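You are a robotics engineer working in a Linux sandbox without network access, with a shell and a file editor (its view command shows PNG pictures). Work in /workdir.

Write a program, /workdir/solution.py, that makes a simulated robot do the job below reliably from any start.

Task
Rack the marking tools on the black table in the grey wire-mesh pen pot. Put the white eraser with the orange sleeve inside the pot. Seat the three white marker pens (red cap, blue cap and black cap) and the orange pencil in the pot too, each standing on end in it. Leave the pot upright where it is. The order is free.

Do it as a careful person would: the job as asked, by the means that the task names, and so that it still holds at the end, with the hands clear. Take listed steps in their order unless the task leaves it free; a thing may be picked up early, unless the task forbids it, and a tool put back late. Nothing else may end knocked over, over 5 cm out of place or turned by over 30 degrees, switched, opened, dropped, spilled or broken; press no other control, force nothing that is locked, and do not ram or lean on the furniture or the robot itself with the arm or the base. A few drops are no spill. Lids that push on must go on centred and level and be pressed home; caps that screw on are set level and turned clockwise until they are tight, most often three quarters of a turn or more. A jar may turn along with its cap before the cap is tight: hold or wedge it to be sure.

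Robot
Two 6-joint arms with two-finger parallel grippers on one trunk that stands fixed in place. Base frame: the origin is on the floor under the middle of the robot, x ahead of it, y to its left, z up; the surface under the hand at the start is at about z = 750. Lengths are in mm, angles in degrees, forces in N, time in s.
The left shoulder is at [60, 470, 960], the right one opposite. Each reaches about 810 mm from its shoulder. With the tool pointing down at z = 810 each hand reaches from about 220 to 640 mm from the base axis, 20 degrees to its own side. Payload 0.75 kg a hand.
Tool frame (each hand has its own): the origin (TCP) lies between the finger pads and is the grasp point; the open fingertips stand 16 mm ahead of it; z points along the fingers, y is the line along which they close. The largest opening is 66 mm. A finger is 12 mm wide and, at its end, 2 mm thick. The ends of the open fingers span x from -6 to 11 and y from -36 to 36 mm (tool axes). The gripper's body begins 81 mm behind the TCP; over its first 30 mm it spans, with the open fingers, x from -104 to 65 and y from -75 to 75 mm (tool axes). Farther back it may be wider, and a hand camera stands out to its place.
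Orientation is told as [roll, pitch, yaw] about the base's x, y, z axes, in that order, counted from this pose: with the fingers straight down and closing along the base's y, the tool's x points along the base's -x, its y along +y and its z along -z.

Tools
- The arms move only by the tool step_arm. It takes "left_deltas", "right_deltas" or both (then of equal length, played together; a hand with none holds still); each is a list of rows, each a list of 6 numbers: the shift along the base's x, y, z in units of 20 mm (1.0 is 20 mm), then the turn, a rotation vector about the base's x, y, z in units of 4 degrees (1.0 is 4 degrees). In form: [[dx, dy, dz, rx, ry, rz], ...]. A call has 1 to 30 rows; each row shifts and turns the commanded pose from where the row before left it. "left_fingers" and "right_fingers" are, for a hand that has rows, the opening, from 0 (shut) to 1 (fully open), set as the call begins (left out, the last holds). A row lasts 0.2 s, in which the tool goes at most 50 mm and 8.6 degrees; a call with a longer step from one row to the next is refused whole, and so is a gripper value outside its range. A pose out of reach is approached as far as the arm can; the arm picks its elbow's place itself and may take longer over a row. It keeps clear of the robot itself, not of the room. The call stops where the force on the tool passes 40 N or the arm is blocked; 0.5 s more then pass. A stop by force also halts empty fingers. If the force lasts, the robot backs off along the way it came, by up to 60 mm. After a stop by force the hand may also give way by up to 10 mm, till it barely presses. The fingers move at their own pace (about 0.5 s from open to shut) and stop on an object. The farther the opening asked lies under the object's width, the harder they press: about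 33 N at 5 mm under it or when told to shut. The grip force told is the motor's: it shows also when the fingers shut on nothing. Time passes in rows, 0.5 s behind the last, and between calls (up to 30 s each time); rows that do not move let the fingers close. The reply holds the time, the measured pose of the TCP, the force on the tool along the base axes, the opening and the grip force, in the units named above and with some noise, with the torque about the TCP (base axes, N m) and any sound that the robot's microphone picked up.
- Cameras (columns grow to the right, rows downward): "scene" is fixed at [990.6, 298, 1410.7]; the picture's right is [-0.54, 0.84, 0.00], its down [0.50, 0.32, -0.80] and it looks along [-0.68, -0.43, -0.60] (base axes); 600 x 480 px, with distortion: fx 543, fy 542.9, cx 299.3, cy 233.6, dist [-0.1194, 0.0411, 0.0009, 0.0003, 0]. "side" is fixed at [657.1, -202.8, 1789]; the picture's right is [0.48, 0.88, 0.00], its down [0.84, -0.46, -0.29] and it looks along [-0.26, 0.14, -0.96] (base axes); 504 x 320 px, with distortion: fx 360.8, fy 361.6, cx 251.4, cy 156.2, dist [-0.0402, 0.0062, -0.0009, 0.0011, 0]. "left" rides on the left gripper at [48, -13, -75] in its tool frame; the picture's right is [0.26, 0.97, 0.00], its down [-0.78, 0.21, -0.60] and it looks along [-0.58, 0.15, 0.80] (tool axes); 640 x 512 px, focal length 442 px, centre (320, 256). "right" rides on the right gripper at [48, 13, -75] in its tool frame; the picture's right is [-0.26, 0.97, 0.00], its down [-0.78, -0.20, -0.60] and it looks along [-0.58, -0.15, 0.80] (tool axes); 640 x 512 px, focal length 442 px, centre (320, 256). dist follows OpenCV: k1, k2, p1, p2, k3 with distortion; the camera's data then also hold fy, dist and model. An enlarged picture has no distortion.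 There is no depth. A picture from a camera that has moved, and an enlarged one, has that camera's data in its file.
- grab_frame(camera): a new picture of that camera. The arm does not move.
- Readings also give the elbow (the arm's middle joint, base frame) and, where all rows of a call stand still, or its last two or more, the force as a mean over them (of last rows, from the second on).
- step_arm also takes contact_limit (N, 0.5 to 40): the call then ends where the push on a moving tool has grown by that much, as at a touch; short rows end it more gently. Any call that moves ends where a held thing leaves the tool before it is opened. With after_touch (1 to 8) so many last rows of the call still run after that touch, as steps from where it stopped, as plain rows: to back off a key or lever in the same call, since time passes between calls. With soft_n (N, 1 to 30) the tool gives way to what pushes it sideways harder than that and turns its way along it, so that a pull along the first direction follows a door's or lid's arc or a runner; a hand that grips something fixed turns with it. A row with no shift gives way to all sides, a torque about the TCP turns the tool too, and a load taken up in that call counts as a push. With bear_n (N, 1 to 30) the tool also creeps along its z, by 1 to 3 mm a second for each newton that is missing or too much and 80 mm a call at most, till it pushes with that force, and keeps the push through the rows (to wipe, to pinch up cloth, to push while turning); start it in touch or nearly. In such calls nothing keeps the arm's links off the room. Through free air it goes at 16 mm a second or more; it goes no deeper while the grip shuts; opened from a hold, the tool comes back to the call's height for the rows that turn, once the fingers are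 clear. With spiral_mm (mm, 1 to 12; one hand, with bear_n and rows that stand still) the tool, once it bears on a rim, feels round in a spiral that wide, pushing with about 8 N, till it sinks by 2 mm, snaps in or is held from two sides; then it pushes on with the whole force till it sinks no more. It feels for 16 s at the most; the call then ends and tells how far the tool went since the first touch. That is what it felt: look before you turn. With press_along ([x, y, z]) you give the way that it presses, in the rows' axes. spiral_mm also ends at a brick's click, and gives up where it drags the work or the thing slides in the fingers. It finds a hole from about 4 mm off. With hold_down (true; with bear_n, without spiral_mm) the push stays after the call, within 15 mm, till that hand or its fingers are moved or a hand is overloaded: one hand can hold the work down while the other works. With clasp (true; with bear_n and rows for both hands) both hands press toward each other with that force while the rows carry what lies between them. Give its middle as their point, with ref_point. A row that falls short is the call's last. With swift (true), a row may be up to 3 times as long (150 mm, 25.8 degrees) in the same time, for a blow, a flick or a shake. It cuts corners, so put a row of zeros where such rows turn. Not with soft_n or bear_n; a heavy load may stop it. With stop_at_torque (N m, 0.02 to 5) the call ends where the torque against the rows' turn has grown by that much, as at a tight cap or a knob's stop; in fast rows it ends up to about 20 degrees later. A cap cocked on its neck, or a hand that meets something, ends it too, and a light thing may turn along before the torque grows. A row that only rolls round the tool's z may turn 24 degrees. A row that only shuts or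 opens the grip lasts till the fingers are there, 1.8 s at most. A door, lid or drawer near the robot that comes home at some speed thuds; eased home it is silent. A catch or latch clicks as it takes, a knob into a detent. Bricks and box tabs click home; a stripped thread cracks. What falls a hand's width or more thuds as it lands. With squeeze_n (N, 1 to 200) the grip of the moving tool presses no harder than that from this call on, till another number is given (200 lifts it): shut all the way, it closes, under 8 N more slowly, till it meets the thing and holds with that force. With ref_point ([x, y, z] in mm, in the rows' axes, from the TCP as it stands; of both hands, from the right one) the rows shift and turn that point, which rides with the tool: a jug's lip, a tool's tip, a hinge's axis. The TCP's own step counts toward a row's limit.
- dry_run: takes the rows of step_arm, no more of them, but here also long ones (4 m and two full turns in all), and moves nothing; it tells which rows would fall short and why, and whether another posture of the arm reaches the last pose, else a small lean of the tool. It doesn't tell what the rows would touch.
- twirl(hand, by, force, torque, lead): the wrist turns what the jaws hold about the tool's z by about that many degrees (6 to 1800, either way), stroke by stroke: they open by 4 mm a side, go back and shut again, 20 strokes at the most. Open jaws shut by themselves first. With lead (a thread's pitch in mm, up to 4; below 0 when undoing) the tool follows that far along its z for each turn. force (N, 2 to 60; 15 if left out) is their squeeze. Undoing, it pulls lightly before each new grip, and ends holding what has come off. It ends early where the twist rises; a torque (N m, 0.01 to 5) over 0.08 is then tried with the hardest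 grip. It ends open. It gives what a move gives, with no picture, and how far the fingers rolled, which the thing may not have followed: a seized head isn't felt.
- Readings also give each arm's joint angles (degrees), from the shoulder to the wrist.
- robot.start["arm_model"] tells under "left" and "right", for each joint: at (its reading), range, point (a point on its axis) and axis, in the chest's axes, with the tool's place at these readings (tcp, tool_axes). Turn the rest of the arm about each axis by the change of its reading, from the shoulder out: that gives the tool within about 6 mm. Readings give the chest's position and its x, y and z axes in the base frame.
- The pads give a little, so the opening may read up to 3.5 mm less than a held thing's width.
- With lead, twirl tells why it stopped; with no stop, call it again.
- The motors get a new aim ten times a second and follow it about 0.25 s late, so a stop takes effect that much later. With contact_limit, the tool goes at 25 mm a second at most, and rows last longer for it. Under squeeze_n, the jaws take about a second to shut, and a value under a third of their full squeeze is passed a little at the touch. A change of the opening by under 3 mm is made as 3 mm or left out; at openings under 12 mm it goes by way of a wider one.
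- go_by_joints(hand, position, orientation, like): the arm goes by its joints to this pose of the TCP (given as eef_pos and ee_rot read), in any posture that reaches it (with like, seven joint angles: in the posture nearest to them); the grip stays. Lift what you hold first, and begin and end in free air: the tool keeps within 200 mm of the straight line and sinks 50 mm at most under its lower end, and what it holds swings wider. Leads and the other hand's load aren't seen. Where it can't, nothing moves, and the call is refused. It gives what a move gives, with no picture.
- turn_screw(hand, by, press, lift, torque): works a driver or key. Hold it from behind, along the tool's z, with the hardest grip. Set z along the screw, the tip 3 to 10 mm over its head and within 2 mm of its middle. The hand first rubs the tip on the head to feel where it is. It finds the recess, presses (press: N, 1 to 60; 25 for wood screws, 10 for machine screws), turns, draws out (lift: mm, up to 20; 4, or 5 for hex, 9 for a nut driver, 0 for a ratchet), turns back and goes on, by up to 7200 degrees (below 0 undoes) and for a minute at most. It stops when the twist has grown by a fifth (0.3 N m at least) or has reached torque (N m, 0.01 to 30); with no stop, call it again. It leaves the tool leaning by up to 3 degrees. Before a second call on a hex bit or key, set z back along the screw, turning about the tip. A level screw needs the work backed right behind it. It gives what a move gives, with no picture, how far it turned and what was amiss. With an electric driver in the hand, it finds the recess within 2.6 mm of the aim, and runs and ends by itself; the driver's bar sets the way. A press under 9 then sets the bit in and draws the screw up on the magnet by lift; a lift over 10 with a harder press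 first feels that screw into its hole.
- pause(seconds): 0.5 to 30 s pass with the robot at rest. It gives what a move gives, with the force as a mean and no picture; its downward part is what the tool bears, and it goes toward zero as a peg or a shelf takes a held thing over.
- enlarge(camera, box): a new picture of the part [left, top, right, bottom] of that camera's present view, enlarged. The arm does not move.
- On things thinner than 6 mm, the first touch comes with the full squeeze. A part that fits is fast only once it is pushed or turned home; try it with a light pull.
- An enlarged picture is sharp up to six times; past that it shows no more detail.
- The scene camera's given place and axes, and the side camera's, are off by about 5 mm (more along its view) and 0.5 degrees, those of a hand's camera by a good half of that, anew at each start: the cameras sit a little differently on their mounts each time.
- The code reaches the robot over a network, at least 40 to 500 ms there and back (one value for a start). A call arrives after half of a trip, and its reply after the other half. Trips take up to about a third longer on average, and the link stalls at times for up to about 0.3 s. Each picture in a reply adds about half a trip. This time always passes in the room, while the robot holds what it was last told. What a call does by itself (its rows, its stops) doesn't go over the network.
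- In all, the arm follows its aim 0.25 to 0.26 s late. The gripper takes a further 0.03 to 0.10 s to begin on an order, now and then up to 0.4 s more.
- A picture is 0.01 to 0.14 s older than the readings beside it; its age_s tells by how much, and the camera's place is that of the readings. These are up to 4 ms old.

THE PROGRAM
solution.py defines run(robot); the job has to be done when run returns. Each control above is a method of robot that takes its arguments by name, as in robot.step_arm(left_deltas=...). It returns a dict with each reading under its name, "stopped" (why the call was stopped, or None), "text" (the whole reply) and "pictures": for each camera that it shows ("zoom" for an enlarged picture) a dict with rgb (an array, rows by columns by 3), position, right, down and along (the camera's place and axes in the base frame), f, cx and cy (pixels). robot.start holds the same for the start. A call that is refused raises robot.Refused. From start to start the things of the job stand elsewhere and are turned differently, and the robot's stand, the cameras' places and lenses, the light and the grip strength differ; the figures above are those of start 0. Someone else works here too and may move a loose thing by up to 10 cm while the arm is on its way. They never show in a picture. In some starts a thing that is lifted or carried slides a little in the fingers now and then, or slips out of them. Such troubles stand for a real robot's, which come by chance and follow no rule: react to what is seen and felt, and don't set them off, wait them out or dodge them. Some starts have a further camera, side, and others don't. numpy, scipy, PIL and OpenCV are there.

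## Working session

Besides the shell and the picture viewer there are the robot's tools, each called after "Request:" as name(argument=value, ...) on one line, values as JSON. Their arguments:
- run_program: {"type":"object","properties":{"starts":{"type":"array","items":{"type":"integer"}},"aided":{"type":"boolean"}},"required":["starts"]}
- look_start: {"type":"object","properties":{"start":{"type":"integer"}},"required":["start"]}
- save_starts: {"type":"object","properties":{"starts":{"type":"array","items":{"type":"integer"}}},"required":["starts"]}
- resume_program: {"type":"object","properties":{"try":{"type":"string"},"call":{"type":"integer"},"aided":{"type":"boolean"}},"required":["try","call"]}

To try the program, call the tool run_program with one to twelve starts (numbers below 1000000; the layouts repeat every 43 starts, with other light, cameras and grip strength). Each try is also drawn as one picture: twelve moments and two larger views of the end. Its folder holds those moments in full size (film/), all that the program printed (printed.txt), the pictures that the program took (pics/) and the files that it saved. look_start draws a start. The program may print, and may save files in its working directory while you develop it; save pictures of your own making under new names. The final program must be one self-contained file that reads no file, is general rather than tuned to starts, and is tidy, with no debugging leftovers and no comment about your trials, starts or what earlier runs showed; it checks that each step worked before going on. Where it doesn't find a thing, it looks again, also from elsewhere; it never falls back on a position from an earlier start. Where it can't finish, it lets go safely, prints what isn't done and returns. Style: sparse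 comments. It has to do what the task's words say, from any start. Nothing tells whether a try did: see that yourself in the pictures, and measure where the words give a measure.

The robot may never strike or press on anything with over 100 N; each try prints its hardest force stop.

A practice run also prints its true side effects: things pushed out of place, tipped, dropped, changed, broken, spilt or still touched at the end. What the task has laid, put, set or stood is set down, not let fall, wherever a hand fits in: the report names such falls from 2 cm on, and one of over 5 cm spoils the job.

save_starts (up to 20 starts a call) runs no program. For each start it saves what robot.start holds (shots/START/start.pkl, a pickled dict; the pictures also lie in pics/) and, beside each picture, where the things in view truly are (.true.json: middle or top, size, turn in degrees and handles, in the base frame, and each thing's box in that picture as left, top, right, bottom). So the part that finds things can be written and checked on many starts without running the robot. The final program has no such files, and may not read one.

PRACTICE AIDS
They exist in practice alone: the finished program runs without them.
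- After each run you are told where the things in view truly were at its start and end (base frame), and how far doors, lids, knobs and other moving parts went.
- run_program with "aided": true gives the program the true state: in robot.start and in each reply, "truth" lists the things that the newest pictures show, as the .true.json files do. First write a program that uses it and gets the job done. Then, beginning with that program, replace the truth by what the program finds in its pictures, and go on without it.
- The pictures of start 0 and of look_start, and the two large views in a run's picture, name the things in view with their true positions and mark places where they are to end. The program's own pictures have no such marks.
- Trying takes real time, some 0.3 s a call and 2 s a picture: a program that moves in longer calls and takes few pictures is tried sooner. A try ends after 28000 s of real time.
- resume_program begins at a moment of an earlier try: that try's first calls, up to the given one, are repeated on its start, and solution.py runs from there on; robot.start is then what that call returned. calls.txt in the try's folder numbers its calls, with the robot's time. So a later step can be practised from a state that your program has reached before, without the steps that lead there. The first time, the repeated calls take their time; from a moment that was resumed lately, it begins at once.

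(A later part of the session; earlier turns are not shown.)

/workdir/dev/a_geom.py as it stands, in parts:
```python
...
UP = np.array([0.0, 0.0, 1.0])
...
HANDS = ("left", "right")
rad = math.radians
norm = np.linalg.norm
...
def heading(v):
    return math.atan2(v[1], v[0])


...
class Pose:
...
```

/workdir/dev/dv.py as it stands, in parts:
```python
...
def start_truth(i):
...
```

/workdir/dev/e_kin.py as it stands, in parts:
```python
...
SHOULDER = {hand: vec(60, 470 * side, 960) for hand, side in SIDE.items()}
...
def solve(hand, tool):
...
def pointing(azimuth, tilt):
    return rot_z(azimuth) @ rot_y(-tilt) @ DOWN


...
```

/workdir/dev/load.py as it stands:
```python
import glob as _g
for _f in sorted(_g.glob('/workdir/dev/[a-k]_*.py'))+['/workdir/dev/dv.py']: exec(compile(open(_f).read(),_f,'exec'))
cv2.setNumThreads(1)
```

```bash
cd /workdir && ls runs && ls runs/009_start19 && cat runs/009_start19/printed.txt | cut -c1-260 | head -150; cat dev/t17.py dev/t16.py dev/mont.py
```

```text
003_start0
004_start0
005_start0
006_start22
006_start27
007_start22
008_start0
008_start22
009_start19
calls.txt
film
film.png
log.pkl
pics
printed.txt
solution.py
lay eraser [ 531.1 -359.3  756. ]
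lay pencil [ 322.  -271.5  753.6]
lay red marker [579.8  86.9 759. ]
lay blue marker [418.1 -34.2 759. ]
lay black marker [ 416.7 -222.8  759. ]
lay pot [ 495.7 -132.2  750. ]
[3] t=4 scene: black[-6.1 -7.4  0. ] m0.84; blue [-7.  -6.9  0. ] m0.90; erase[-7.5 -6.3  0. ] m0.67; penci[-8.8 -6.9  0.6] m0.85; pot[-6.1 -6.5 -0. ] m0.53; red m[-8.9 -9.4  0. ] m0.92
[4] t=4 side: black[-3.2  0.1  0. ] m0.78; blue [-3.7  0.4  0. ] m0.84; erase[-5.3  0.8 -0. ] m0.92; penci[-5.3  0.7  0.6] m0.84; red m[-6.  -1.9 -0. ] m0.92
===== eraser
plan (np.float64(3.4164713433808513), 'right', 1, np.float64(0.6981317007977318))
[5] travel right [ 37. -18. 119.   0.  68.  -0.] err [-0.1  0.2 -0.1 -0.2  0.3  0.2]
lay red marker [641.6 165.5 760.6]
lay blue marker [443.5  -1.6 762.1]
[6] t=27 right: black[0.3 1.4 0. ] m0.68; blue [1.5 5.2 0. ] m0.90; penci[-1.4  1.9  0.6] m0.94; pot[-0.8  1.1 -0.1] m0.59; red m[2.1 4.  0. ] m0.90
[7] travel right [  9.  11. 106.  24.  62. -96.] err [-0.   0.1 -0.   0.1  0.   0.1]
[8] t=34 right: black[-0.9  1.2  0. ] m0.86; blue [-0.5  3.4  0. ] m0.76; penci[-2.7  1.9  0.6] m0.56; pot[-1.9  0.6 -0.1] m0.64; red m[0.6 2.9 0. ] m0.46
[10] travel right [  9.   2. 112.  46.  63.  84.] err [-0.2 -0.1  0.1  0.   0.4 -0.3]
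[11] t=46 right: black[-1.3  0.7  0. ] m0.87; penci[-3.2  1.4  0.6] m0.74
[12] travel right [ 65.  10. 107. -21.  62.  99.] err [ 0.   0.  -0.1 -0.  -0.   0. ]
[13] t=52 right: black[-1.5  0.3  0.1] m0.69; erase[-4.3  0.4 -0. ] m0.84; penci[-3.1  0.6  0.6] m0.91; pot[-2.9  0.1 -0.1] m0.26
[15] travel right [ 65.   2. 112. -42.  62. -81.] err [ 0.1 -0.3  0.1 -0.2  0.2  0. ]
[16] t=63 right: black[-1.2  0.   0.1] m0.78; penci[-2.7  0.3  0.6] m0.84; pot[-2.8 -0.1 -0.1] m0.53
[18] travel right [ 23.  17. 102.  -7.  53.  57.] err [-0.   0.  -0.2  0.2  0.2 -0.2]
[19] t=75 right: erase[-4.2  0.4  0. ] m0.74
plan (np.float64(3.478607993705991), 'right', 1, np.float64(0.6981317007977318))
[20] travel right [ 29.  25. 114. -65.  33. 112.] err [ 0.1 -0.1 -0.2  0.7  0.3 -0.6]
[21] go [ 507.5 -339.3  827.4] miss 0.7 off [-0.4  0.5 -0.2] F [1.2, 1.4, 4.6]
[22] t=80 right: erase[-4.2  0.5  0. ] m0.82
[23] go [ 507.5 -339.1  783.4] miss 1.1 off [-0.4  0.2  1.6] F [-11.5, -5.1, 6.7]
[24] t=82 right: 
the eraser isn't where it was
===== pencil
plan (np.float64(0.24075330691524854), 'right', -1, np.float64(0.5585053606381855))
[27] travel left [  8. -26. 111.   0.  95.   8.] err [-0.2 -0.2 -0.2  0.1  0.2  0. ]
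[29] travel right [  25.   16.  103.    9.   66. -139.] err [ 0.1 -0.1  0.  -0.1  0.   0.6]
[30] t=101 right: black[-1.7  0.3  0.1] m0.84; penci[-3.3  0.6  0.6] m0.86
plan (np.float64(0.24075859830338475), 'right', -1, np.float64(0.5585053606381855))
[31] travel right [  20.   31.   98.   22.   76. -149.] err [-0.1 -0.   0.   0.  -0.1 -0.1]
[32] go [ 374.1 -278.8  827.8] miss 0.4 off [-0.3  0.3  0.1] F [-9.6, -3.7, 2.5]
[33] t=104 right: penci[-3.1  0.7  0.6] m0.90
[34] go [ 374.2 -278.7  783.8] miss 1.8 off [-1.4  1.1  0.6] F [-9.1, -4.4, 4.7]
[35] t=107 right: penci[-3.1  0.7  0.6] m0.79
[37] go [ 374.3 -278.7  775.8] miss 1.2 off [0.1 1.1 0.2] F [2.8, 1.7, -1.6]
[39] grip 0 -> 6.5 tool [ 375.7 -278.4  767.9] lowest [ 374.2 -277.8  750.1]
[42] t=117 right: penci[-0.5 -1.3  3. ] m0.61
placing -0.0 az -29.999999999999996 way [ 18.  -10.4  97.8] foot [-27.5  15.    2.2] 4.575089784645829 None
[43] travel right [ 52.  34.  61. -46.  79. -90.] err [ 0.  -0.  -0.1 -0.1  0.3  0.1]
[44] t=123 right: blue [-2.4  2.4  0.1] m0.60; penci[-5.8  0.6  3.9] az 149 el -78 (true yaw 150.0 tilt 80 z [898.0, 1026.0]) m0.60; pot[-3.1  0.2 -0.2] m0.56
[45] t=123 scene: penci[-1.6  0.6  1. ] az 146 el -81 (true yaw 150.0 tilt 80 z [898.0, 1026.0]) m0.82; pot[-1.7  0.5 -0.2] m0.39
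[46] t=123 side: pot[-2.6  0.6 -0.2] m0.23
placing -0.0 az -29.999999999999996 way [ 18.  -10.4  97.8] foot [-27.5  15.    2.2] 4.575089784645829 None
[47] go [ 498.6 -125.6  973.7] miss 1.4 off [-0.7  1.3 -0.2] F [2.7, 3.8, 5.6]
[48] t=126 right: penci[-2.6  0.9  0.7] az 152 el -78 (true yaw 154.0 tilt 78 z [855.0, 982.0]) m0.69
[49] go [ 492.2 -121.8  938.7] miss 1.3 off [-0.4  1.1 -1.3] F [3.3, 3.2, 4.8]
[50] go [ 485.7 -118.1  903.7] miss 1.2 off [-0.8  1.  -0.4] F [3.6, 4.6, 5.6]
[51] t=131 right: penci[-2.   1.4  1.2] az 151 el -78 (true yaw 154.0 tilt 78 z [785.0, 911.0]) m0.65
[52] go [ 481.5 -115.7  880.7] miss 1.9 off [-1.6  0.7 -1.5] F [0.5, 0.7, 5.1]
[55] go [ 479.3 -114.4  868.7] miss 1.0 off [ 0.3 -0.6  1.2] F [-6.9, -15.2, 3.2]
[56] t=137 right: penci[-0.1 -1.2  1.7] az 148 el -78 (true yaw 149.0 tilt 75 z [753.0, 879.0]) m0.66; pot[-0.7 -0.6 -0.2] m0.85
[57] t=137 scene: penci[-0.5 -0.8  1.2] az 148 el -78 (true yaw 150.0 tilt 75 z [753.0, 879.0]) m0.76; pot[-1.2 -0.2 -0.2] m0.15
[58] t=137 side: pot[-1.4  0.1 -0.2] m-0.35
[59] grip 15.2 -> 15.5 tool [ 476.5 -113.7  867.6] lowest [ 491.1 -122.3  861.9]
   TRUE {'name': 'pen pot', 'centre': [498.0, -123.0, 799.0], 'size': [80.0, 80.0, 98.0], 'yaw': -90.0, 'tilt': 0, 'foot_top_z': [750.0, 848.0]} rel [0. 0. 0.]
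   TRUE {'name': 'orange pencil', 'centre': [501.0, -116.0, 806.0], 'size': [128.0, 8.0, 7.0], 'yaw': 166.0, 'tilt': 114, 'foot_top_z': [751.0, 861.0]} rel [3. 7. 7.]
===== red marker
plan (np.float64(2.113851815402758), 'left', 1, np.float64(0.4188790204786391))
[66] travel right [ -8. -26. 111.   0.  95.  -8.] err [ 0.1 -0.4 -0.   0.   0.1  0.1]
[67] travel left [-48.  22.  69.   0.  78.   0.] err [ 0.   0.1 -0.1  0.2  0.2 -0.1]
[68] t=160 left: blue [-1.2  2.3  0.1] m0.87; pot[ 0.1 -0.7 -0.3] m0.43
[69] travel left [-63.  36.  66.  20.  67. -56.] err [ 0.1 -0.2  0.4  0.2 -0.3 -0. ]
[70] t=165 left: blue [-1.8  0.7  0.1] m0.79; red m[-1.9 -0.3  0. ] m0.86
[72] travel left [-66.  43.  47.  41.  76. 111.] err [-0.1 -0.1 -0.1  0.2  0.2 -0.3]
[73] t=176 left: blue [-1.1  0.9  0.1] m0.76; pot[-0.  -1.8 -0.4] m0.53; red m[-1.5 -1.3  0.1] m0.87
[74] travel left [-34.  36.  66. -14.  68.  63.] err [-0.2  0.3 -0.1  0.2 -0.  -0.1]
[75] t=182 left: blue [-0.9  1.2  0.1] m0.71; penci[-1.3  0.1  0.4] az -5 el 58 (true yaw 166.0 tilt 114 z [751.0, 861.0]) m0.59; pot[-0.1 -1.4 -0.4] m0.52; red m[-1.3 -1.1  0. ] m0.76
[77] travel left [ -31.   43.   48.  -34.   76. -105.] err [ 0.1 -0.1  0.2 -0.1 -0.2 -0. ]
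[78] t=193 left: blue [-0.7  1.2  0.1] m0.79
[80] travel left [-21.  44.  62. -21.  65.  74.] err [ 0.  -0.   0.3 -0.1 -0.3  0.2]
[81] t=204 left: penci[-1.2 -0.6 -0.7] az -9 el 57 (true yaw 166.0 tilt 114 z [751.0, 861.0]) m0.61; pot[-0.6  1.  -0.4] m0.50; red m[-2.2  1.2  0. ] m0.83
plan (np.float64(2.1496618282696467), 'left', 1, np.float64(0.4188790204786391))
[82] travel left [-26.  53.  52. -19.  64.  68.] err [ 0.1 -0.1  0.1 -0.1  0.1  0.5]
[83] go [577.8 153.4 827.9] miss 0.5 off [ 0.2 -0.3  0.4] F [-22.9, 11.3, 2.7]
[84] t=207 left: red m[-2.3  1.2  0.1] m0.84
[86] go [577.7 153.4 783.9] miss 1.2 off [-0.7  0.1 -1.4] F [-20.0, 9.0, 3.4]
[87] t=211 left: red m[-2.3  1.2  0.1] m0.68
[88] go [577.6 153.4 775.9] miss 0.9 off [-0.9 -0.2  0.2] F [-4.5, 3.5, 5.2]
[90] grip 0 -> 19.1 tool [579.9 152.  768.1] lowest [579.9 152.7 750.2]
[93] t=220 left: 
placing 1.8 az -75.0 way [10.5  0.  99.5] foot [-10.   25.    2.4] 3.4998379768163446 None
[95] travel left [ -44.   51.   38.  -46.   44. -126.] err [-0.  -0.1  0.5 -0.5 -0.7  0.5]
[96] t=232 left: black[-1.3  1.6  0. ] m0.90; penci[-1.  -0.2  0.4] az -14 el 56 (true yaw 166.0 tilt 114 z [751.0, 861.0]) m0.50; pot[-0.7  0.  -0.4] m0.41; red m[ 0.5 -0.6 -0.9] az 10 el 85 (true yaw 10.0 tilt 89 z [902.0, 1039.0]) m0.61
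[97] t=232 scene: pot[-0.8 -0.1 -0.4] m0.32; red m[0.4 0.1 0.5] az 13 el 85 (true yaw 10.0 tilt 89 z [902.0, 1039.0]) m0.54
[98] t=232 side: 
placing 2.0 az -75.0 way [10.5  0.  99.5] foot [-25.   -5.    2.4] 4.984973606747991 None
[100] go [ 493.1 -120.2  976.9] miss 0.6 off [ 0.3  0.4 -0.1] F [-22.8, 23.6, -1.3]
[101] t=237 left: black[-1.4  1.5  0. ] m0.89; pot[-0.9 -0.1 -0.4] m0.33; red m[ 0.2 -0.4  1.9] az -0 el 84 (true yaw -3.0 tilt 88 z [855.0, 992.0]) m0.69
[105] go [ 489.4 -120.2  941.9] miss 4.0 off [ 1.8 -0.8  2.5] F [-12.0, 12.3, 1.5]
[108] go [ 485.7 -120.2  906.9] miss 1.1 off [ 1.1 -0.2 -0.1] F [-11.8, 12.4, -0.8]
[109] t=248 left: pot[-0.9 -0.1 -0.4] m0.39; red m[-0.1  0.4  0.6] az -0 el 84 (true yaw -3.0 tilt 88 z [785.0, 922.0]) m0.64
[112] go [ 483.3 -120.2  883.9] miss 1.4 off [ 0.5  1.  -1.2] F [-18.3, 17.8, 5.2]
[115] go [ 482.  -120.2  871.9] miss 1.8 off [ 0.4 -0.4  2.7] F [-7.1, 8.6, 7.5]
[116] t=258 left: pot[-0.9 -0.1 -0.4] m0.44; red m[-0.2  1.7  0.7] az 1 el 84 (true yaw 2.0 tilt 89 z [753.0, 890.0]) m0.33
[117] t=258 scene: pot[-1.  -0.1 -0.4] m0.26; red m[-0.5  1.2  0.3] az 1 el 84 (true yaw 2.0 tilt 89 z [753.0, 890.0]) m0.52
[118] t=258 side: 
[119] grip 26 -> 25.9 tool [ 480.8 -120.   866.8] lowest [ 485.4 -137.3  866.7]
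   TRUE {'name': 'pen pot', 'centre': [498.0, -123.0, 799.0], 'size': [80.0, 80.0, 98.0], 'yaw': -90.0, 'tilt': 0, 'foot_top_z': [750.0, 848.0]} rel [0. 0. 0.]
   TRUE {'name': 'marker pen', 'centre': [474.0, -130.0, 821.0], 'size': [135.0, 20.0, 18.0], 'yaw': -73.0, 'tilt': 90, 'foot_top_z': [754.0, 889.0]} rel [-24.  -7.  22.]
   TRUE {'name': 'orange pencil', 'centre': [501.0, -116.0, 806.0], 'size': [128.0, 8.0, 7.0], 'yaw': 166.0, 'tilt': 114, 'foot_top_z': [751.0, 861.0]} rel [3. 7. 7.]
===== blue marker
plan (np.float64(1.9633454930810021), 'right', -1, np.float64(0.6981317007977318))
[126] travel left [  8. -26. 111.   0.  95.   8.] err [ 0.2 -0.3  0.1 -0.1 -0.2  0.1]
[128] travel right [61. 39. 63. -8. 73. 78.] err [-0.  -0.1 -0.1  0.1  0.2 -0.1]
[129] t=283 right: blue [-1.1  2.6  0.2] m0.81; penci[-1.2 -0.2 -0.3] az -7 el 65 (true yaw 166.0 tilt 114 z [751.0, 861.0]) m0.67; pot[-0.8 -0.  -0.4] m0.39
plan (np.float64(1.7320983640217624), 'right', -1, np.float64(0.6981317007977318))
[130] travel right [ 70.  45.  75. -44.  61. 107.] err [-0.1 -0.3  0.2  0.  -0.1 -0.2]
[131] go [364.7  -9.5 827.4] miss 0.4 off [-0.   0.1  0.7] F [-4.3, -13.0, 3.5]
[132] t=287 right: black[-1.6  1.7 -0. ] m0.82; blue [-1.3  2.7  0.2] m0.79; penci[-1.  -0.3 -0.6] az -8 el 64 (true yaw 166.0 tilt 114 z [751.0, 861.0]) m0.40; pot[-1.   0.  -0.4] m0.10
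[133] go [364.5  -9.4 783.4] miss 1.8 off [-0.6 -1.5 -1.3] F [-6.8, -17.3, 7.4]
[134] t=290 right: blue [-1.4  2.7  0.1] m0.50; penci[-0.9 -0.4 -0.9] az -8 el 64 (true yaw 166.0 tilt 114 z [751.0, 861.0]) m0.54; pot[-1.1  0.1 -0.4] m0.04
[135] go [364.4  -9.3 775.4] miss 1.4 off [-0.7  0.   2. ] F [-6.9, -18.2, 6.1]
[137] grip 0 -> 15.8 tool [366.1  -7.3 769.1] lowest [370.3  -8.1 751.7]
[140] t=299 right: black[-1.7  1.8 -0. ] m0.86
placing 1.7 az -29.999999999999996 way [10.5  0.  99.5] foot [-10.   25.    2.3] 3.4998379768163446 None
[142] travel right [  54.   45.   37.  -43.   91. -100.] err [-0.  -0.2  0.5  0.1 -0.3  0.2]
[143] t=310 right: blue [-2.4 -1.2  0.1] az 178 el -85 (true yaw 179.0 tilt 86 z [900.0, 1037.0]) m0.50
[144] t=310 scene: blue [-1.7 -1.3 -0.2] az 177 el -85 (true yaw 179.0 tilt 86 z [900.0, 1037.0]) m0.76; pot[-1.1  0.1 -0.3] m0.36
[145] t=310 side: 
placing 1.7 az -29.999999999999996 way [10.5  0.  99.5] foot [-10.   25.    2.3] 3.4998379768163446 None
[146] go [502.5 -93.3 982.7] miss 1.9 off [-0.2  0.1 -3.2] F [14.4, 20.1, 3.7]
[147] t=313 right: blue [-1.9 -0.5  0. ] az -179 el -84 (true yaw -176.0 tilt 85 z [852.0, 989.0]) m0.46
[151] go [498.8 -93.3 947.7] miss 0.3 off [-0.2  0.3  0.1] F [13.7, 20.3, 0.9]
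[152] go [495.2 -93.3 912.7] miss 1.8 off [-0.   0.8  0.6] F [3.6, 4.4, 5.3]
[153] t=321 right: blue [-1.5 -0.3  0.8] az 178 el -85 (true yaw -178.0 tilt 86 z [787.0, 924.0]) m0.48; pot[-1.1  0.1 -0.3] m0.48
[156] go [492.7 -93.3 889.7] miss 0.7 off [ 0.1 -0.6 -0.6] F [-2.0, -3.4, -9.0]
[157] go [491.5 -93.3 877.7] miss 1.8 off [0.4 0.  2.7] F [2.0, 2.6, 6.3]
[158] t=328 right: pot[-1.1  0.1 -0.3] m0.58
[159] t=328 scene: blue [-1.6 -0.3  0.9] az -178 el -84 (true yaw -172.0 tilt 86 z [753.0, 890.0]) m0.59; pot[-1.1  0.1 -0.3] m0.36
[160] t=328 side: pot[-1.2  0.2 -0.4] m-0.28
[161] grip 26 -> 25.6 tool [491.4 -93.  879.2] lowest [ 506.  -101.7  873.4]
   TRUE {'name': 'pen pot', 'centre': [498.0, -123.0, 799.0], 'size': [80.0, 80.0, 98.0], 'yaw': -90.0, 'tilt': 0, 'foot_top_z': [750.0, 848.0]} rel [0. 0. 0.]
   TRUE {'name': 'marker pen', 'centre': [474.0, -130.0, 821.0], 'size': [135.0, 20.0, 18.0], 'yaw': -72.0, 'tilt': 90, 'foot_top_z': [754.0, 889.0]} rel [-24.  -7.  22.]
   TRUE {'name': 'marker pen', 'centre': [490.0, -101.0, 821.0], 'size': [135.0, 20.0, 18.0], 'yaw': -33.0, 'tilt': 90, 'foot_top_z': [754.0, 889.0]} rel [-8. 22. 22.]
   TRUE {'name': 'orange pencil', 'centre': [501.0, -119.0, 806.0], 'size': [128.0, 8.0, 7.0], 'yaw': 163.0, 'tilt': 111, 'foot_top_z': [751.0, 861.0]} rel [3. 4. 7.]
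===== black marker
plan (np.float64(2.0841237193159903), 'right', 1, np.float64(0.6981317007977318))
[167] travel right [ 21.  14. 105.  13.  56. -78.] err [ 0.1  0.2  0.  -0.2 -0.1  0.3]
[168] t=341 right: black[-1.4  1.5 -0. ] m0.77; penci[-2.3  0.4 -0.5] az -25 el 61 (true yaw 163.0 tilt 111 z [751.0, 861.0]) m0.47; pot[-0.9 -0.2 -0.3] m0.54; red m[-0.5  0.6  0.8] az 63 el 89 (true yaw -72.0 tilt 90 z [754.0, 889.0]) m0.57
plan (np.float64(2.3579509862610784), 'right', 1, np.float64(0.6981317007977318))
[169] travel right [  10.   25.  114.   56.   50. -123.] err [ 0.1  0.2 -0.2 -0.2  0.1  0.2]
[170] go [ 425.1 -270.9  827.4] miss 1.0 off [-0.8 -0.1 -1.1] F [8.5, 2.4, -7.9]
exec(open('load.py').read())
class R: pass
def gp(name,pose,end,tilt,inset,flip,lean):
    along=-end*unit(pose.R[:,0]*(1,1,0)); Rm=rot_of(along*lean)@pointing(heading(along),tilt)@rot_z(math.pi*flip)
    w=approach_opening(name)/2+1
    tips=np.array([(x,y,16) for x in(-3,8) for y in(-w,w)])@Rm.T
    spot=pose.p-along*(SHAPES[name].length/2-inset); mid=Rm@vec(2.5,0,16)
    return Pose(vec(spot[0]-mid[0],spot[1]-mid[1],TABLE-tips[:,2].min()),Rm)
for i in range(30):
    s,tr=start_truth(i); r=R(); r.start=s; j=Job(r)
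    for n,P in tr.items(): j.eyes.lay(n,P)
    ch=[t for t in json.load(open(f'/workdir/shots/{i}/pics/000_scene.true.json'))['things'] if 'chalk' in t['name']]
    out=[]
    for n in ORDER:
        if ch:
            C=Pose(ch[0]['centre'],rot_z(rad(ch[0]['yaw']))); pts=C.inv()(placed(SHAPES[n].balls,tr[n])[:,:3])
            d=(norm(np.maximum(np.abs(pts[:,:2])-(25,19),0),axis=1)-SHAPES[n].balls[:,3]).min()
            if d<30: out.append(f'chalk-{n[:5]} {d:.0f}')
        if j.plan(n)[1] is None:
            room=Room(j.belief,[n]); res={}
            for h in HANDS:
              for lean in (0,10,-10,20,-20):
                for end in(1,-1):
                  for tilt in (0,12,24,36,47):
                    for flip in (0,1):
                      for inset in (SHAPES[n].length/2,end_inset(n,end)+4):
                        c=grasp_cost(j.belief,h,room,n,gp(n,tr[n],end,rad(tilt),inset,flip,rad(lean)))
                        k=(h[0],abs(lean)); res[k]=min(res.get(k,(99,)),(round(c,1),tilt,flip,int(inset)))
            ok={k:v for k,v in res.items() if v[0]<99}
            best=min(ok,key=lambda k:ok[k][0]+k[1]/10) if ok else None
            out.append(f'{n[:5]}{tr[n].p[:2].astype(int)} y{math.degrees(heading(tr[n].R[:,0])):.0f} {best} {ok.get(best)}'.replace('np.float64',''))
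        j.belief.drop(n)
    print(i,tr['pot'].p[:2],' | '.join(out))
exec(open('load.py').read())
class R: pass
for i in range(30):
    s,tr=start_truth(i); r=R(); r.start=s; j=Job(r)
    for n,P in tr.items(): j.eyes.lay(n,P)
    t0=time.time(); line=f'{i:2d} pot {tr["pot"].p[:2]}'
    for n in ORDER:
        c,h,e,t=j.plan(n); line+=f' | {n[:5]} '+(f'{h[0]} {c:4.1f} {math.degrees(t):.0f}' if h else '   ----- ')
        j.belief.drop(n)
    print(line,f'{time.time()-t0:.1f}s')
import sys, glob, cv2, numpy as np, os
def mont(files, out='/tmp/a.jpg', cols=3, w=600, h=480):
    ims=[]
    for f in files:
        i=cv2.imread(f) if isinstance(f,str) else f
        i=cv2.resize(i,(w,h),interpolation=cv2.INTER_AREA)
        if isinstance(f,str): cv2.putText(i,os.path.basename(f)[:-4],(4,16),0,0.55,(0,255,255),1)
        ims.append(i)
    while len(ims)%cols: ims.append(np.zeros((h,w,3),np.uint8))
    cv2.imwrite(out,np.vstack([np.hstack(ims[j:j+cols]) for j in range(0,len(ims),cols)]),[1,90])
if __name__=='__main__':
    mont(sys.argv[3:],cols=int(sys.argv[1]),w=int(sys.argv[2]),h=int(int(sys.argv[2])*0.8))
```

View /workdir/start0/pics/000_scene.png

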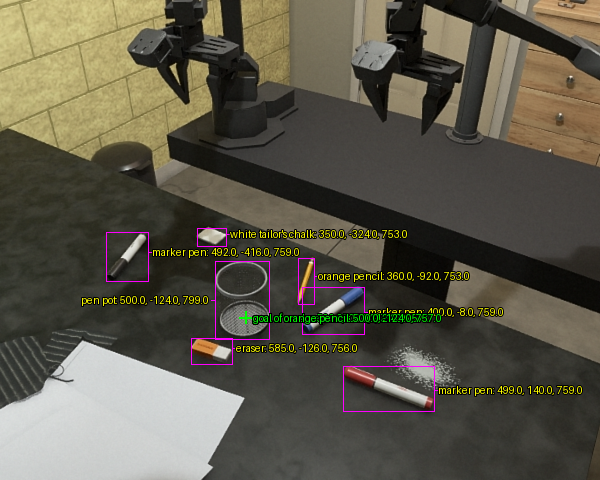

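View /workdir/runs/009_start19/film.png

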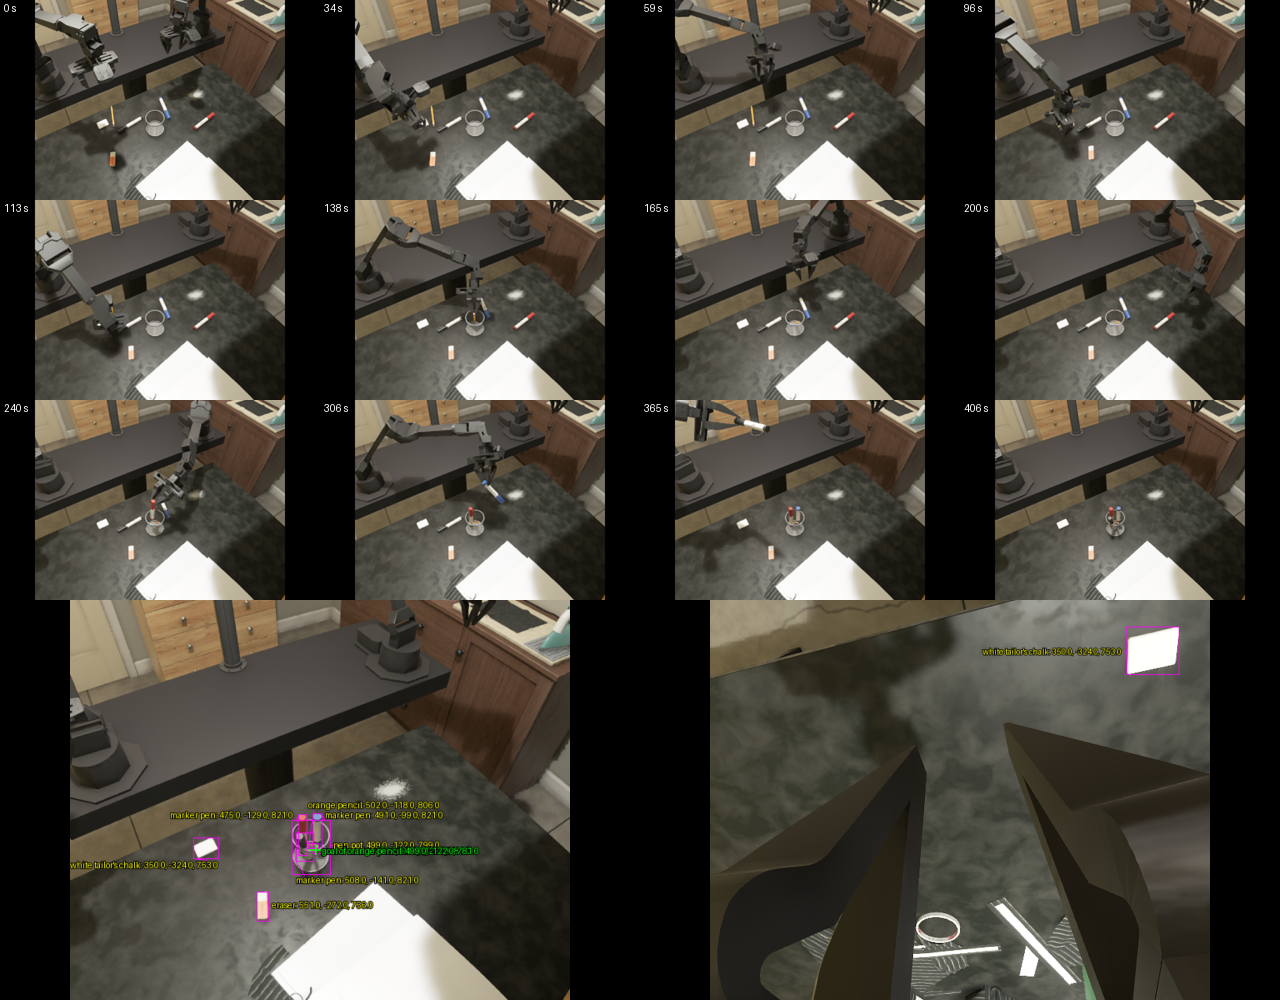

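```bash
cd /workdir && cat runs/009_start19/printed.txt | cut -c1-240 | tail -n +151; ls runs/009_start19/pics | head -20; ls runs/009_start19/pics | wc -l; head -30 runs/009_start19/calls.txt | cut -c1-200
```

```text
[171] t=345 right: black[-1.4  1.3 -0. ] m0.79; pot[-0.9 -0.3 -0.3] m0.49; red m[-0.5  0.8  0.5] az 65 el 89 (true yaw -72.0 tilt 90 z [754.0, 889.0]) m0.53
[172] go [ 425.1 -271.1  783.4] miss 1.7 off [-1.6 -0.1 -0.4] F [-11.5, -3.4, 6.6]
[173] t=347 right: black[-1.4  1.3 -0. ] m0.66
[175] go [ 425.1 -271.1  775.4] miss 1.9 off [1.9 0.3 0.1] F [11.4, 3.4, -8.1]
[177] grip 0 -> 19.1 tool [ 425.7 -269.2  768.7] lowest [ 425.3 -264.9  751.3]
[180] t=358 right: black[-1.7 -0.7 -0.1] m0.58
placing 2.3 az 75.0 way [ 10.4 -18.   97.8] foot [-2.5 -2.5  2.3] 3.9015472754824625 None
[182] travel right [14. 20. 88. 66. 59. 96.] err [ 0.2  0.1 -0.1  0.5  0.3 -0.1]
[183] t=372 right: black[-1.9 -0.6  2.4] az -60 el 78 (true yaw -60.0 tilt 98 z [898.0, 1036.0]) m0.44; pot[-0.9 -0.3 -0.3] m0.60
[184] t=372 scene: black[-1.9  0.3  1.3] az -60 el 78 (true yaw -60.0 tilt 98 z [898.0, 1036.0]) m0.63; pot[-0.9 -0.3 -0.3] m0.37
[185] t=372 side: black[-2.4  0.8  0.4] az -60 el 78 (true yaw -60.0 tilt 98 z [898.0, 1036.0]) m0.69; pot[-1.  -0.2 -0.4] m0.34
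placing 2.3 az 75.0 way [ 10.4 -18.   97.8] foot [-2.5 -2.5  2.4] 3.8360172226376807 None
[186] go [ 517.7 -176.8  979.3] miss 1.6 off [0.1 0.8 1.2] F [2.8, -0.4, 5.3]
[187] t=375 right: black[-2.1  0.2  0.2] az -61 el 78 (true yaw -61.0 tilt 98 z [855.0, 993.0]) m0.44; pot[-1.  -0.2 -0.4] m0.52
[189] go [ 514.  -170.3  944.3] miss 0.9 off [-0.3 -0.1 -0.9] F [-16.8, -4.2, -0.3]
[190] go [ 510.3 -163.9  909.3] miss 1.1 off [0.  1.1 0.5] F [-0.3, -0.5, 3.5]
[191] t=381 right: black[-2.7  0.2  1.5] az -60 el 78 (true yaw -60.0 tilt 98 z [783.0, 921.0]) m0.33; pot[-1.  -0.2 -0.4] m0.52
[192] go [ 507.9 -159.6  886.3] miss 1.6 off [-1.3  0.8 -0.8] F [4.0, 0.4, 4.2]
[196] go [ 506.6 -157.4  874.3] miss 3.5 off [ 2.6 -0.7  2.9] F [4.2, 1.2, 11.0]
[197] t=390 right: pot[-3.  -1.2 -0.4] m0.28
[198] t=390 scene: black[-2.8  0.  -0.6] az -62 el 77 (true yaw -62.0 tilt 99 z [752.0, 890.0]) m0.39; pot[-2.9 -1.2 -0.4] m-0.08
[199] t=390 side: black[-3.   0.1 -0.7] az -62 el 77 (true yaw -62.0 tilt 99 z [752.0, 890.0]) m0.43; pot[-2.9 -1.2 -0.4] m0.10
[200] grip 26 -> 25.9 tool [ 503.3 -160.7  865.4] lowest [ 507.4 -143.3  863.5]
   TRUE {'name': 'pen pot', 'centre': [499.0, -122.0, 799.0], 'size': [80.0, 80.0, 98.0], 'yaw': -89.0, 'tilt': 0, 'foot_top_z': [750.0, 848.0]} rel [0. 0. 0.]
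   TRUE {'name': 'marker pen', 'centre': [475.0, -129.0, 821.0], 'size': [135.0, 20.0, 18.0], 'yaw': -72.0, 'tilt': 90, 'foot_top_z': [754.0, 889.0]} rel [-24.  -7.  22.]
   TRUE {'name': 'marker pen', 'centre': [491.0, -99.0, 821.0], 'size': [135.0, 20.0, 18.0], 'yaw': -32.0, 'tilt': 90, 'foot_top_z': [754.0, 889.0]} rel [-8. 23. 22.]
   TRUE {'name': 'marker pen', 'centre': [508.0, -141.0, 821.0], 'size': [135.0, 20.0, 18.0], 'yaw': -65.0, 'tilt': 101, 'foot_top_z': [752.0, 890.0]} rel [  9. -19.  22.]
   TRUE {'name': 'orange pencil', 'centre': [502.0, -118.0, 806.0], 'size': [128.0, 8.0, 7.0], 'yaw': 163.0, 'tilt': 111, 'foot_top_z': [751.0, 861.0]} rel [3. 4. 7.]
[207] travel right [ -8. -26. 111.   0.  95.  -8.] err [-0.  -0.1  0.  -0.1  0.1  0.3]
cpu 33 calls 207 pictures 75
left [ 1.  -0.3  0.2 -3.7 -1.3 -2.1] [-3.5  2.7  0.6] [ 1.4  0.4 -0.5] sd [0.5 0.7 1.1]
right [ 0.3 -0.1  0.5 -2.   2.1 -1.1] [5.5 6.1 1. ] [-0.8 -2.  -0.7] sd [0.4 0.5 0.6]
Traceback (most recent call last):
  File "solution.py", line 1449, in run
    pickle.dump(spy.log, open('log.pkl', 'wb'))
    ~~~~~~~~~~~^^^^^^^^^^^^^^^^^^^^^^^^^^^^^^^^
_pickle.PicklingError: Can't pickle <class '<run_path>.Pose'>: import of module '<run_path>' failed
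000_left.json
000_left.png
000_right.json
000_right.png
000_scene.json
000_scene.png
000_side.json
000_side.png
003_scene.json
003_scene.png
004_side.json
004_side.png
007_right.json
007_right.png
010_right.json
010_right.png
014_right.json
014_right.png
017_right.json
017_right.png
158
1 2.1 s go_by_joints
2 3.8 s go_by_joints
3 4.0 s grab_frame
4 22.4 s grab_frame
5 27.1 s step_arm
6 27.4 s grab_frame
7 33.5 s step_arm
8 33.8 s grab_frame
9 41.2 s step_arm
10 45.6 s step_arm
11 45.8 s grab_frame
12 51.6 s step_arm
13 51.8 s grab_frame
14 58.9 s step_arm
15 63.2 s step_arm
16 63.5 s grab_frame
17 70.4 s step_arm
18 75.2 s step_arm
19 75.4 s grab_frame
20 78.3 s step_arm
21 79.5 s step_arm
22 79.7 s grab_frame
23 81.6 s step_arm
24 81.8 s grab_frame
25 84.3 s step_arm
26 86.4 s step_arm
27 88.6 s step_arm
28 95.6 s step_arm
29 100.6 s step_arm
30 100.8 s grab_frame
```

```bash
cd /workdir && python3 -c "
import json
d=json.load(open('shots/0/pics/000_scene.true.json'))
print(d.keys())
for k,v in d.items():
    if isinstance(v,list):
        for t in v: print(k,t)
    else: print(k,v)
"; python3 - <<'E'
import cv2
im=cv2.imread('/workdir/runs/009_start19/film.png'); print(im.shape)
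c=im[790:900,270:520]; cv2.imwrite('/tmp/a.png',cv2.resize(c,None,fx=5,fy=5,interpolation=cv2.INTER_CUBIC))
E
ls runs/009_start19/film
```

```text
dict_keys(['time_s', 'things'])
time_s 0.0
things {'name': 'eraser', 'centre': [585.0, -126.0, 756.0], 'size': [62.0, 22.0, 12.0], 'yaw': 102.0, 'tilt': 0, 'foot_top_z': [750.0, 762.0], 'box': [191, 338, 232, 364]}
things {'name': 'pen pot', 'centre': [500.0, -124.0, 799.0], 'size': [80.0, 80.0, 98.0], 'yaw': -90.0, 'tilt': 0, 'foot_top_z': [750.0, 848.0], 'box': [215, 261, 269, 339]}
things {'name': 'marker pen', 'centre': [499.0, 140.0, 759.0], 'size': [135.0, 20.0, 18.0], 'yaw': -84.0, 'tilt': 0, 'foot_top_z': [750.0, 768.0], 'box': [343, 366, 434, 411]}
things {'name': 'marker pen', 'centre': [400.0, -8.0, 759.0], 'size': [135.0, 20.0, 18.0], 'yaw': 166.0, 'tilt': 0, 'foot_top_z': [750.0, 768.0], 'box': [302, 287, 364, 334]}
things {'name': 'marker pen', 'centre': [492.0, -416.0, 759.0], 'size': [135.0, 20.0, 18.0], 'yaw': 19.0, 'tilt': 0, 'foot_top_z': [750.0, 768.0], 'box': [106, 232, 148, 281]}
things {'name': 'orange pencil', 'centre': [360.0, -92.0, 753.0], 'size': [128.0, 8.0, 7.0], 'yaw': 20.0, 'tilt': 0, 'foot_top_z': [750.0, 757.0], 'box': [298, 258, 314, 304]}
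things {'name': "white tailor's chalk", 'centre': [350.0, -324.0, 753.0], 'size': [50.0, 38.0, 7.0], 'yaw': -90.0, 'tilt': 0, 'foot_top_z': [750.0, 757.0], 'box': [197, 228, 226, 246]}
(1000, 1280, 3)
00_0s.png
01_34s.png
02_59s.png
03_96s.png
04_113s.png
05_138s.png
06_165s.png
07_200s.png
08_240s.png
09_306s.png
10_365s.png
11_406s.png
```

View /tmp/a.png

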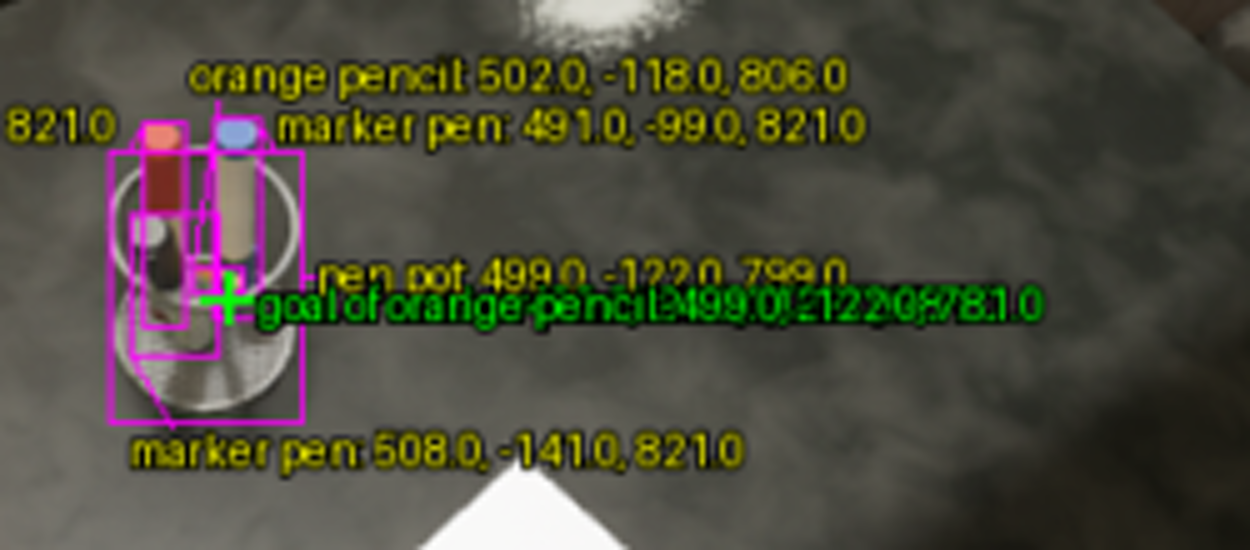

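```bash
cd /workdir/dev && cat > t18.py <<'E'
exec(open('load.py').read())
for i in range(30):
    s,tr=start_truth(i); p=tr['pot'].p
    line=f'{i:2d} pot {p[:2]} side {"side" in s["pictures"]!s:5} scene {np.array(s["pictures"]["scene"]["position"]).round()} '
    for h in HANDS:
        d=p-SHOULDER[h]; line+=f' {h} {norm(d[:2]):.0f} q3:'
        for t in (0,10,20):
            q=solve(h,Pose(p+UP*75,pointing(heading(d),rad(t)))); line+=' -' if q is None else f' {math.degrees(q[2]):.0f}'
    print(line)
E
python3 t18.py; python3 t16.py
```

```text
 0 pot [ 500. -124.] side True  scene [ 991.  298. 1411.]  left 739 q3: - - - right 560 q3: 54 70 82
 1 pot [450. 112.] side True  scene [ 910.  -24. 1544.]  left 529 q3: 68 81 91 right 701 q3: - - -
 2 pot [486. 239.] side True  scene [ 908. -520. 1686.]  left 485 q3: 84 94 104 right 827 q3: - - -
 3 pot [569. 245.] side True  scene [ 975. -324. 1582.]  left 557 q3: 56 71 83 right 878 q3: - - -
 4 pot [442. 229.] side True  scene [ 644. -528. 1722.]  left 452 q3: 94 103 112 right 797 q3: - - -
 5 pot [ 450. -180.] side True  scene [ 966.  166. 1452.]  left 758 q3: - - - right 486 q3: 83 94 103
 6 pot [462. 193.] side True  scene [ 788. -397. 1454.]  left 488 q3: 83 93 103 right 775 q3: - - -
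 7 pot [532. 161.] side True  scene [-203.  414. 1523.]  left 564 q3: 52 68 80 right 788 q3: - - -
 8 pot [464. 238.] side True  scene [ 803. -393. 1470.]  left 466 q3: 89 99 108 right 815 q3: - - -
 9 pot [499. 266.] side True  scene [ 689.  819. 1434.]  left 484 q3: 84 94 104 right 857 q3: - - -
10 pot [ 400. -192.] side True  scene [ 947. -383. 1436.]  left 744 q3: - - - right 439 q3: 97 106 115
11 pot [ 400. -121.] side True  scene [ 836. -383. 1567.]  left 682 q3: - - - right 487 q3: 83 93 103
12 pot [398. 105.] side True  scene [ 733. -772. 1584.]  left 497 q3: 79 90 100 right 667 q3: - - 26
13 pot [456. 128.] side True  scene [ 918.  990. 1565.]  left 523 q3: 70 83 93 right 717 q3: - - -
14 pot [500.  35.] side True  scene [ 300.  603. 1458.]  left 619 q3: - 40 60 right 670 q3: - - 21
15 pot [493.  43.] side True  scene [ 876.  361. 1492.]  left 608 q3: - 47 64 right 671 q3: - - 16
16 pot [450. -61.] side True  scene [ 849. -500. 1414.]  left 659 q3: - - 35 right 565 q3: 52 68 80
17 pot [630. 172.] side True  scene [ 501. -480. 1560.]  left 643 q3: - - 47 right 859 q3: - - -
18 pot [580. 186.] side True  scene [ 988.  435. 1353.]  left 592 q3: 32 56 70 right 837 q3: - - -
19 pot [ 500. -124.] side True  scene [ 911. -357. 1557.]  left 739 q3: - - - right 560 q3: 54 70 82
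20 pot [581. 128.] side True  scene [ 516. -378. 1632.]  left 623 q3: - 36 57 right 793 q3: - - -
21 pot [ 500. -104.] side True  scene [ 264.  613. 1393.]  left 723 q3: - - - right 572 q3: 47 65 78
22 pot [455.  41.] side True  scene [ 989.  259. 1450.]  left 583 q3: 40 60 74 right 646 q3: - - 45
23 pot [519. 162.] side True  scene [ 806. -401. 1632.]  left 553 q3: 58 72 84 right 781 q3: - - -
24 pot [529. 111.] side True  scene [ 882. -380. 1466.]  left 591 q3: 34 56 71 right 747 q3: - - -
25 pot [573.  90.] side True  scene [ 641. -430. 1595.]  left 638 q3: - - 49 right 759 q3: - - -
26 pot [500. -78.] side True  scene [ 302. -710. 1558.]  left 703 q3: - - - right 589 q3: 35 57 72
27 pot [400. -11.] side True  scene [ 955. -343. 1415.]  left 589 q3: 35 57 72 right 571 q3: 48 65 78
28 pot [484.  72.] side True  scene [ 705.  598. 1458.]  left 582 q3: 41 61 75 right 688 q3: - - -
29 pot [537. 149.] side True  scene [ 991. -524. 1703.]  left 575 q3: 46 64 77 right 781 q3: - - -
 0 pot [ 500. -124.] | erase    -----  | penci r  0.6 24 | red m l  1.3 24 | blue  r  0.3 40 | black r  1.9 40 0.2s
 1 pot [450. 112.] | erase    -----  | penci l -0.0 40 | red m    -----  | blue  l  0.3 40 | black r  1.2 32 0.5s
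 2 pot [486. 239.] | erase l  4.7 32 | penci l  0.1 32 | red m l  0.3 40 | blue     -----  | black l  0.3 40 0.2s
 3 pot [569. 245.] | erase l  4.8 32 | penci    -----  | red m l  0.3 40 | blue     -----  | black l  0.3 40 0.1s
 4 pot [442. 229.] | erase    -----  | penci    -----  | red m l  1.2 24 | blue     -----  | black    -----  0.0s
 5 pot [ 450. -180.] | erase r  3.0 47 | penci r  1.2 24 | red m r  1.0 40 | blue     -----  | black r  1.9 24 0.6s
 6 pot [462. 193.] | erase l  2.9 47 | penci    -----  | red m l  0.3 40 | blue     -----  | black    -----  0.1s
 7 pot [532. 161.] | erase l  3.1 40 | penci l -0.0 40 | red m l  0.3 40 | blue  l  1.0 24 | black    -----  0.2s
 8 pot [464. 238.] | erase l  3.4 40 | penci l  0.3 32 | red m l  0.3 40 | blue  l  2.0 24 | black l  0.3 40 0.5s
 9 pot [499. 266.] | erase    -----  | penci l -0.0 40 | red m l  1.4 24 | blue  l  0.3 40 | black l  0.6 24 0.1s
10 pot [ 400. -192.] | erase r  4.1 40 | penci    -----  | red m r  0.6 24 | blue  l  1.6 24 | black r  0.7 24 0.3s
11 pot [ 400. -121.] | erase r  3.0 47 | penci r  0.2 24 | red m l  0.8 24 | blue  l  0.7 24 | black r  0.3 40 0.9s
12 pot [398. 105.] | erase l  4.8 32 | penci    -----  | red m l  1.4 24 | blue  l  0.4 40 | black r  0.6 24 0.3s
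13 pot [456. 128.] | erase    -----  | penci r  1.1 40 | red m l  1.3 24 | blue     -----  | black r  1.0 24 0.4s
14 pot [500.  35.] | erase    -----  | penci r  1.1 24 | red m    -----  | blue  l  0.5 40 | black r  0.6 32 1.0s
15 pot [493.  43.] | erase    -----  | penci    -----  | red m    -----  | blue  l  1.3 24 | black r  0.6 32 0.3s
16 pot [450. -61.] | erase r  3.3 40 | penci r  0.3 40 | red m l  1.0 32 | blue  l  0.5 32 | black r  1.7 40 0.8s
17 pot [630. 172.] | erase    -----  | penci l  0.4 32 | red m l  0.5 32 | blue  l  0.5 32 | black l  0.6 32 0.9s
18 pot [580. 186.] | erase    -----  | penci l -0.0 40 | red m l  1.1 40 | blue  l  1.0 24 | black l  0.5 32 0.1s
19 pot [ 500. -124.] | erase r  3.4 40 | penci r  0.3 32 | red m l  1.3 24 | blue  r  0.3 40 | black r  0.3 40 0.6s
20 pot [581. 128.] | erase    -----  | penci l  0.1 32 | red m    -----  | blue  l  0.3 40 | black    -----  0.5s
21 pot [ 500. -104.] | erase r  2.9 47 | penci r  0.0 40 | red m l  1.1 24 | blue  r  0.9 24 | black r  0.4 40 0.8s
22 pot [455.  41.] | erase    -----  | penci l  1.3 24 | red m l  0.7 24 | blue  l  0.6 40 | black r  1.9 47 0.5s
23 pot [519. 162.] | erase    -----  | penci l  1.4 24 | red m l  1.3 24 | blue  l  1.1 40 | black    -----  0.3s
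24 pot [529. 111.] | erase    -----  | penci l  0.0 40 | red m l  1.1 24 | blue  l  0.6 32 | black    -----  0.1s
25 pot [573.  90.] | erase    -----  | penci l  2.5 47 | red m l  0.5 40 | blue  l  0.6 32 | black    -----  0.4s
26 pot [500. -78.] | erase r  3.6 40 | penci r  1.2 40 | red m l  0.9 32 | blue  r  0.5 32 | black r  0.3 40 0.9s
27 pot [400. -11.] | erase r  3.7 40 | penci    -----  | red m l  0.3 40 | blue  l  0.7 32 | black r  0.7 32 0.2s
28 pot [484.  72.] | erase    -----  | penci r  0.4 32 | red m l  0.3 40 | blue     -----  | black r  0.8 40 0.7s
29 pot [537. 149.] | erase l  3.1 40 | penci l -0.0 40 | red m l  0.7 47 | blue  l  0.4 40 | black l  0.5 32 0.2s
```

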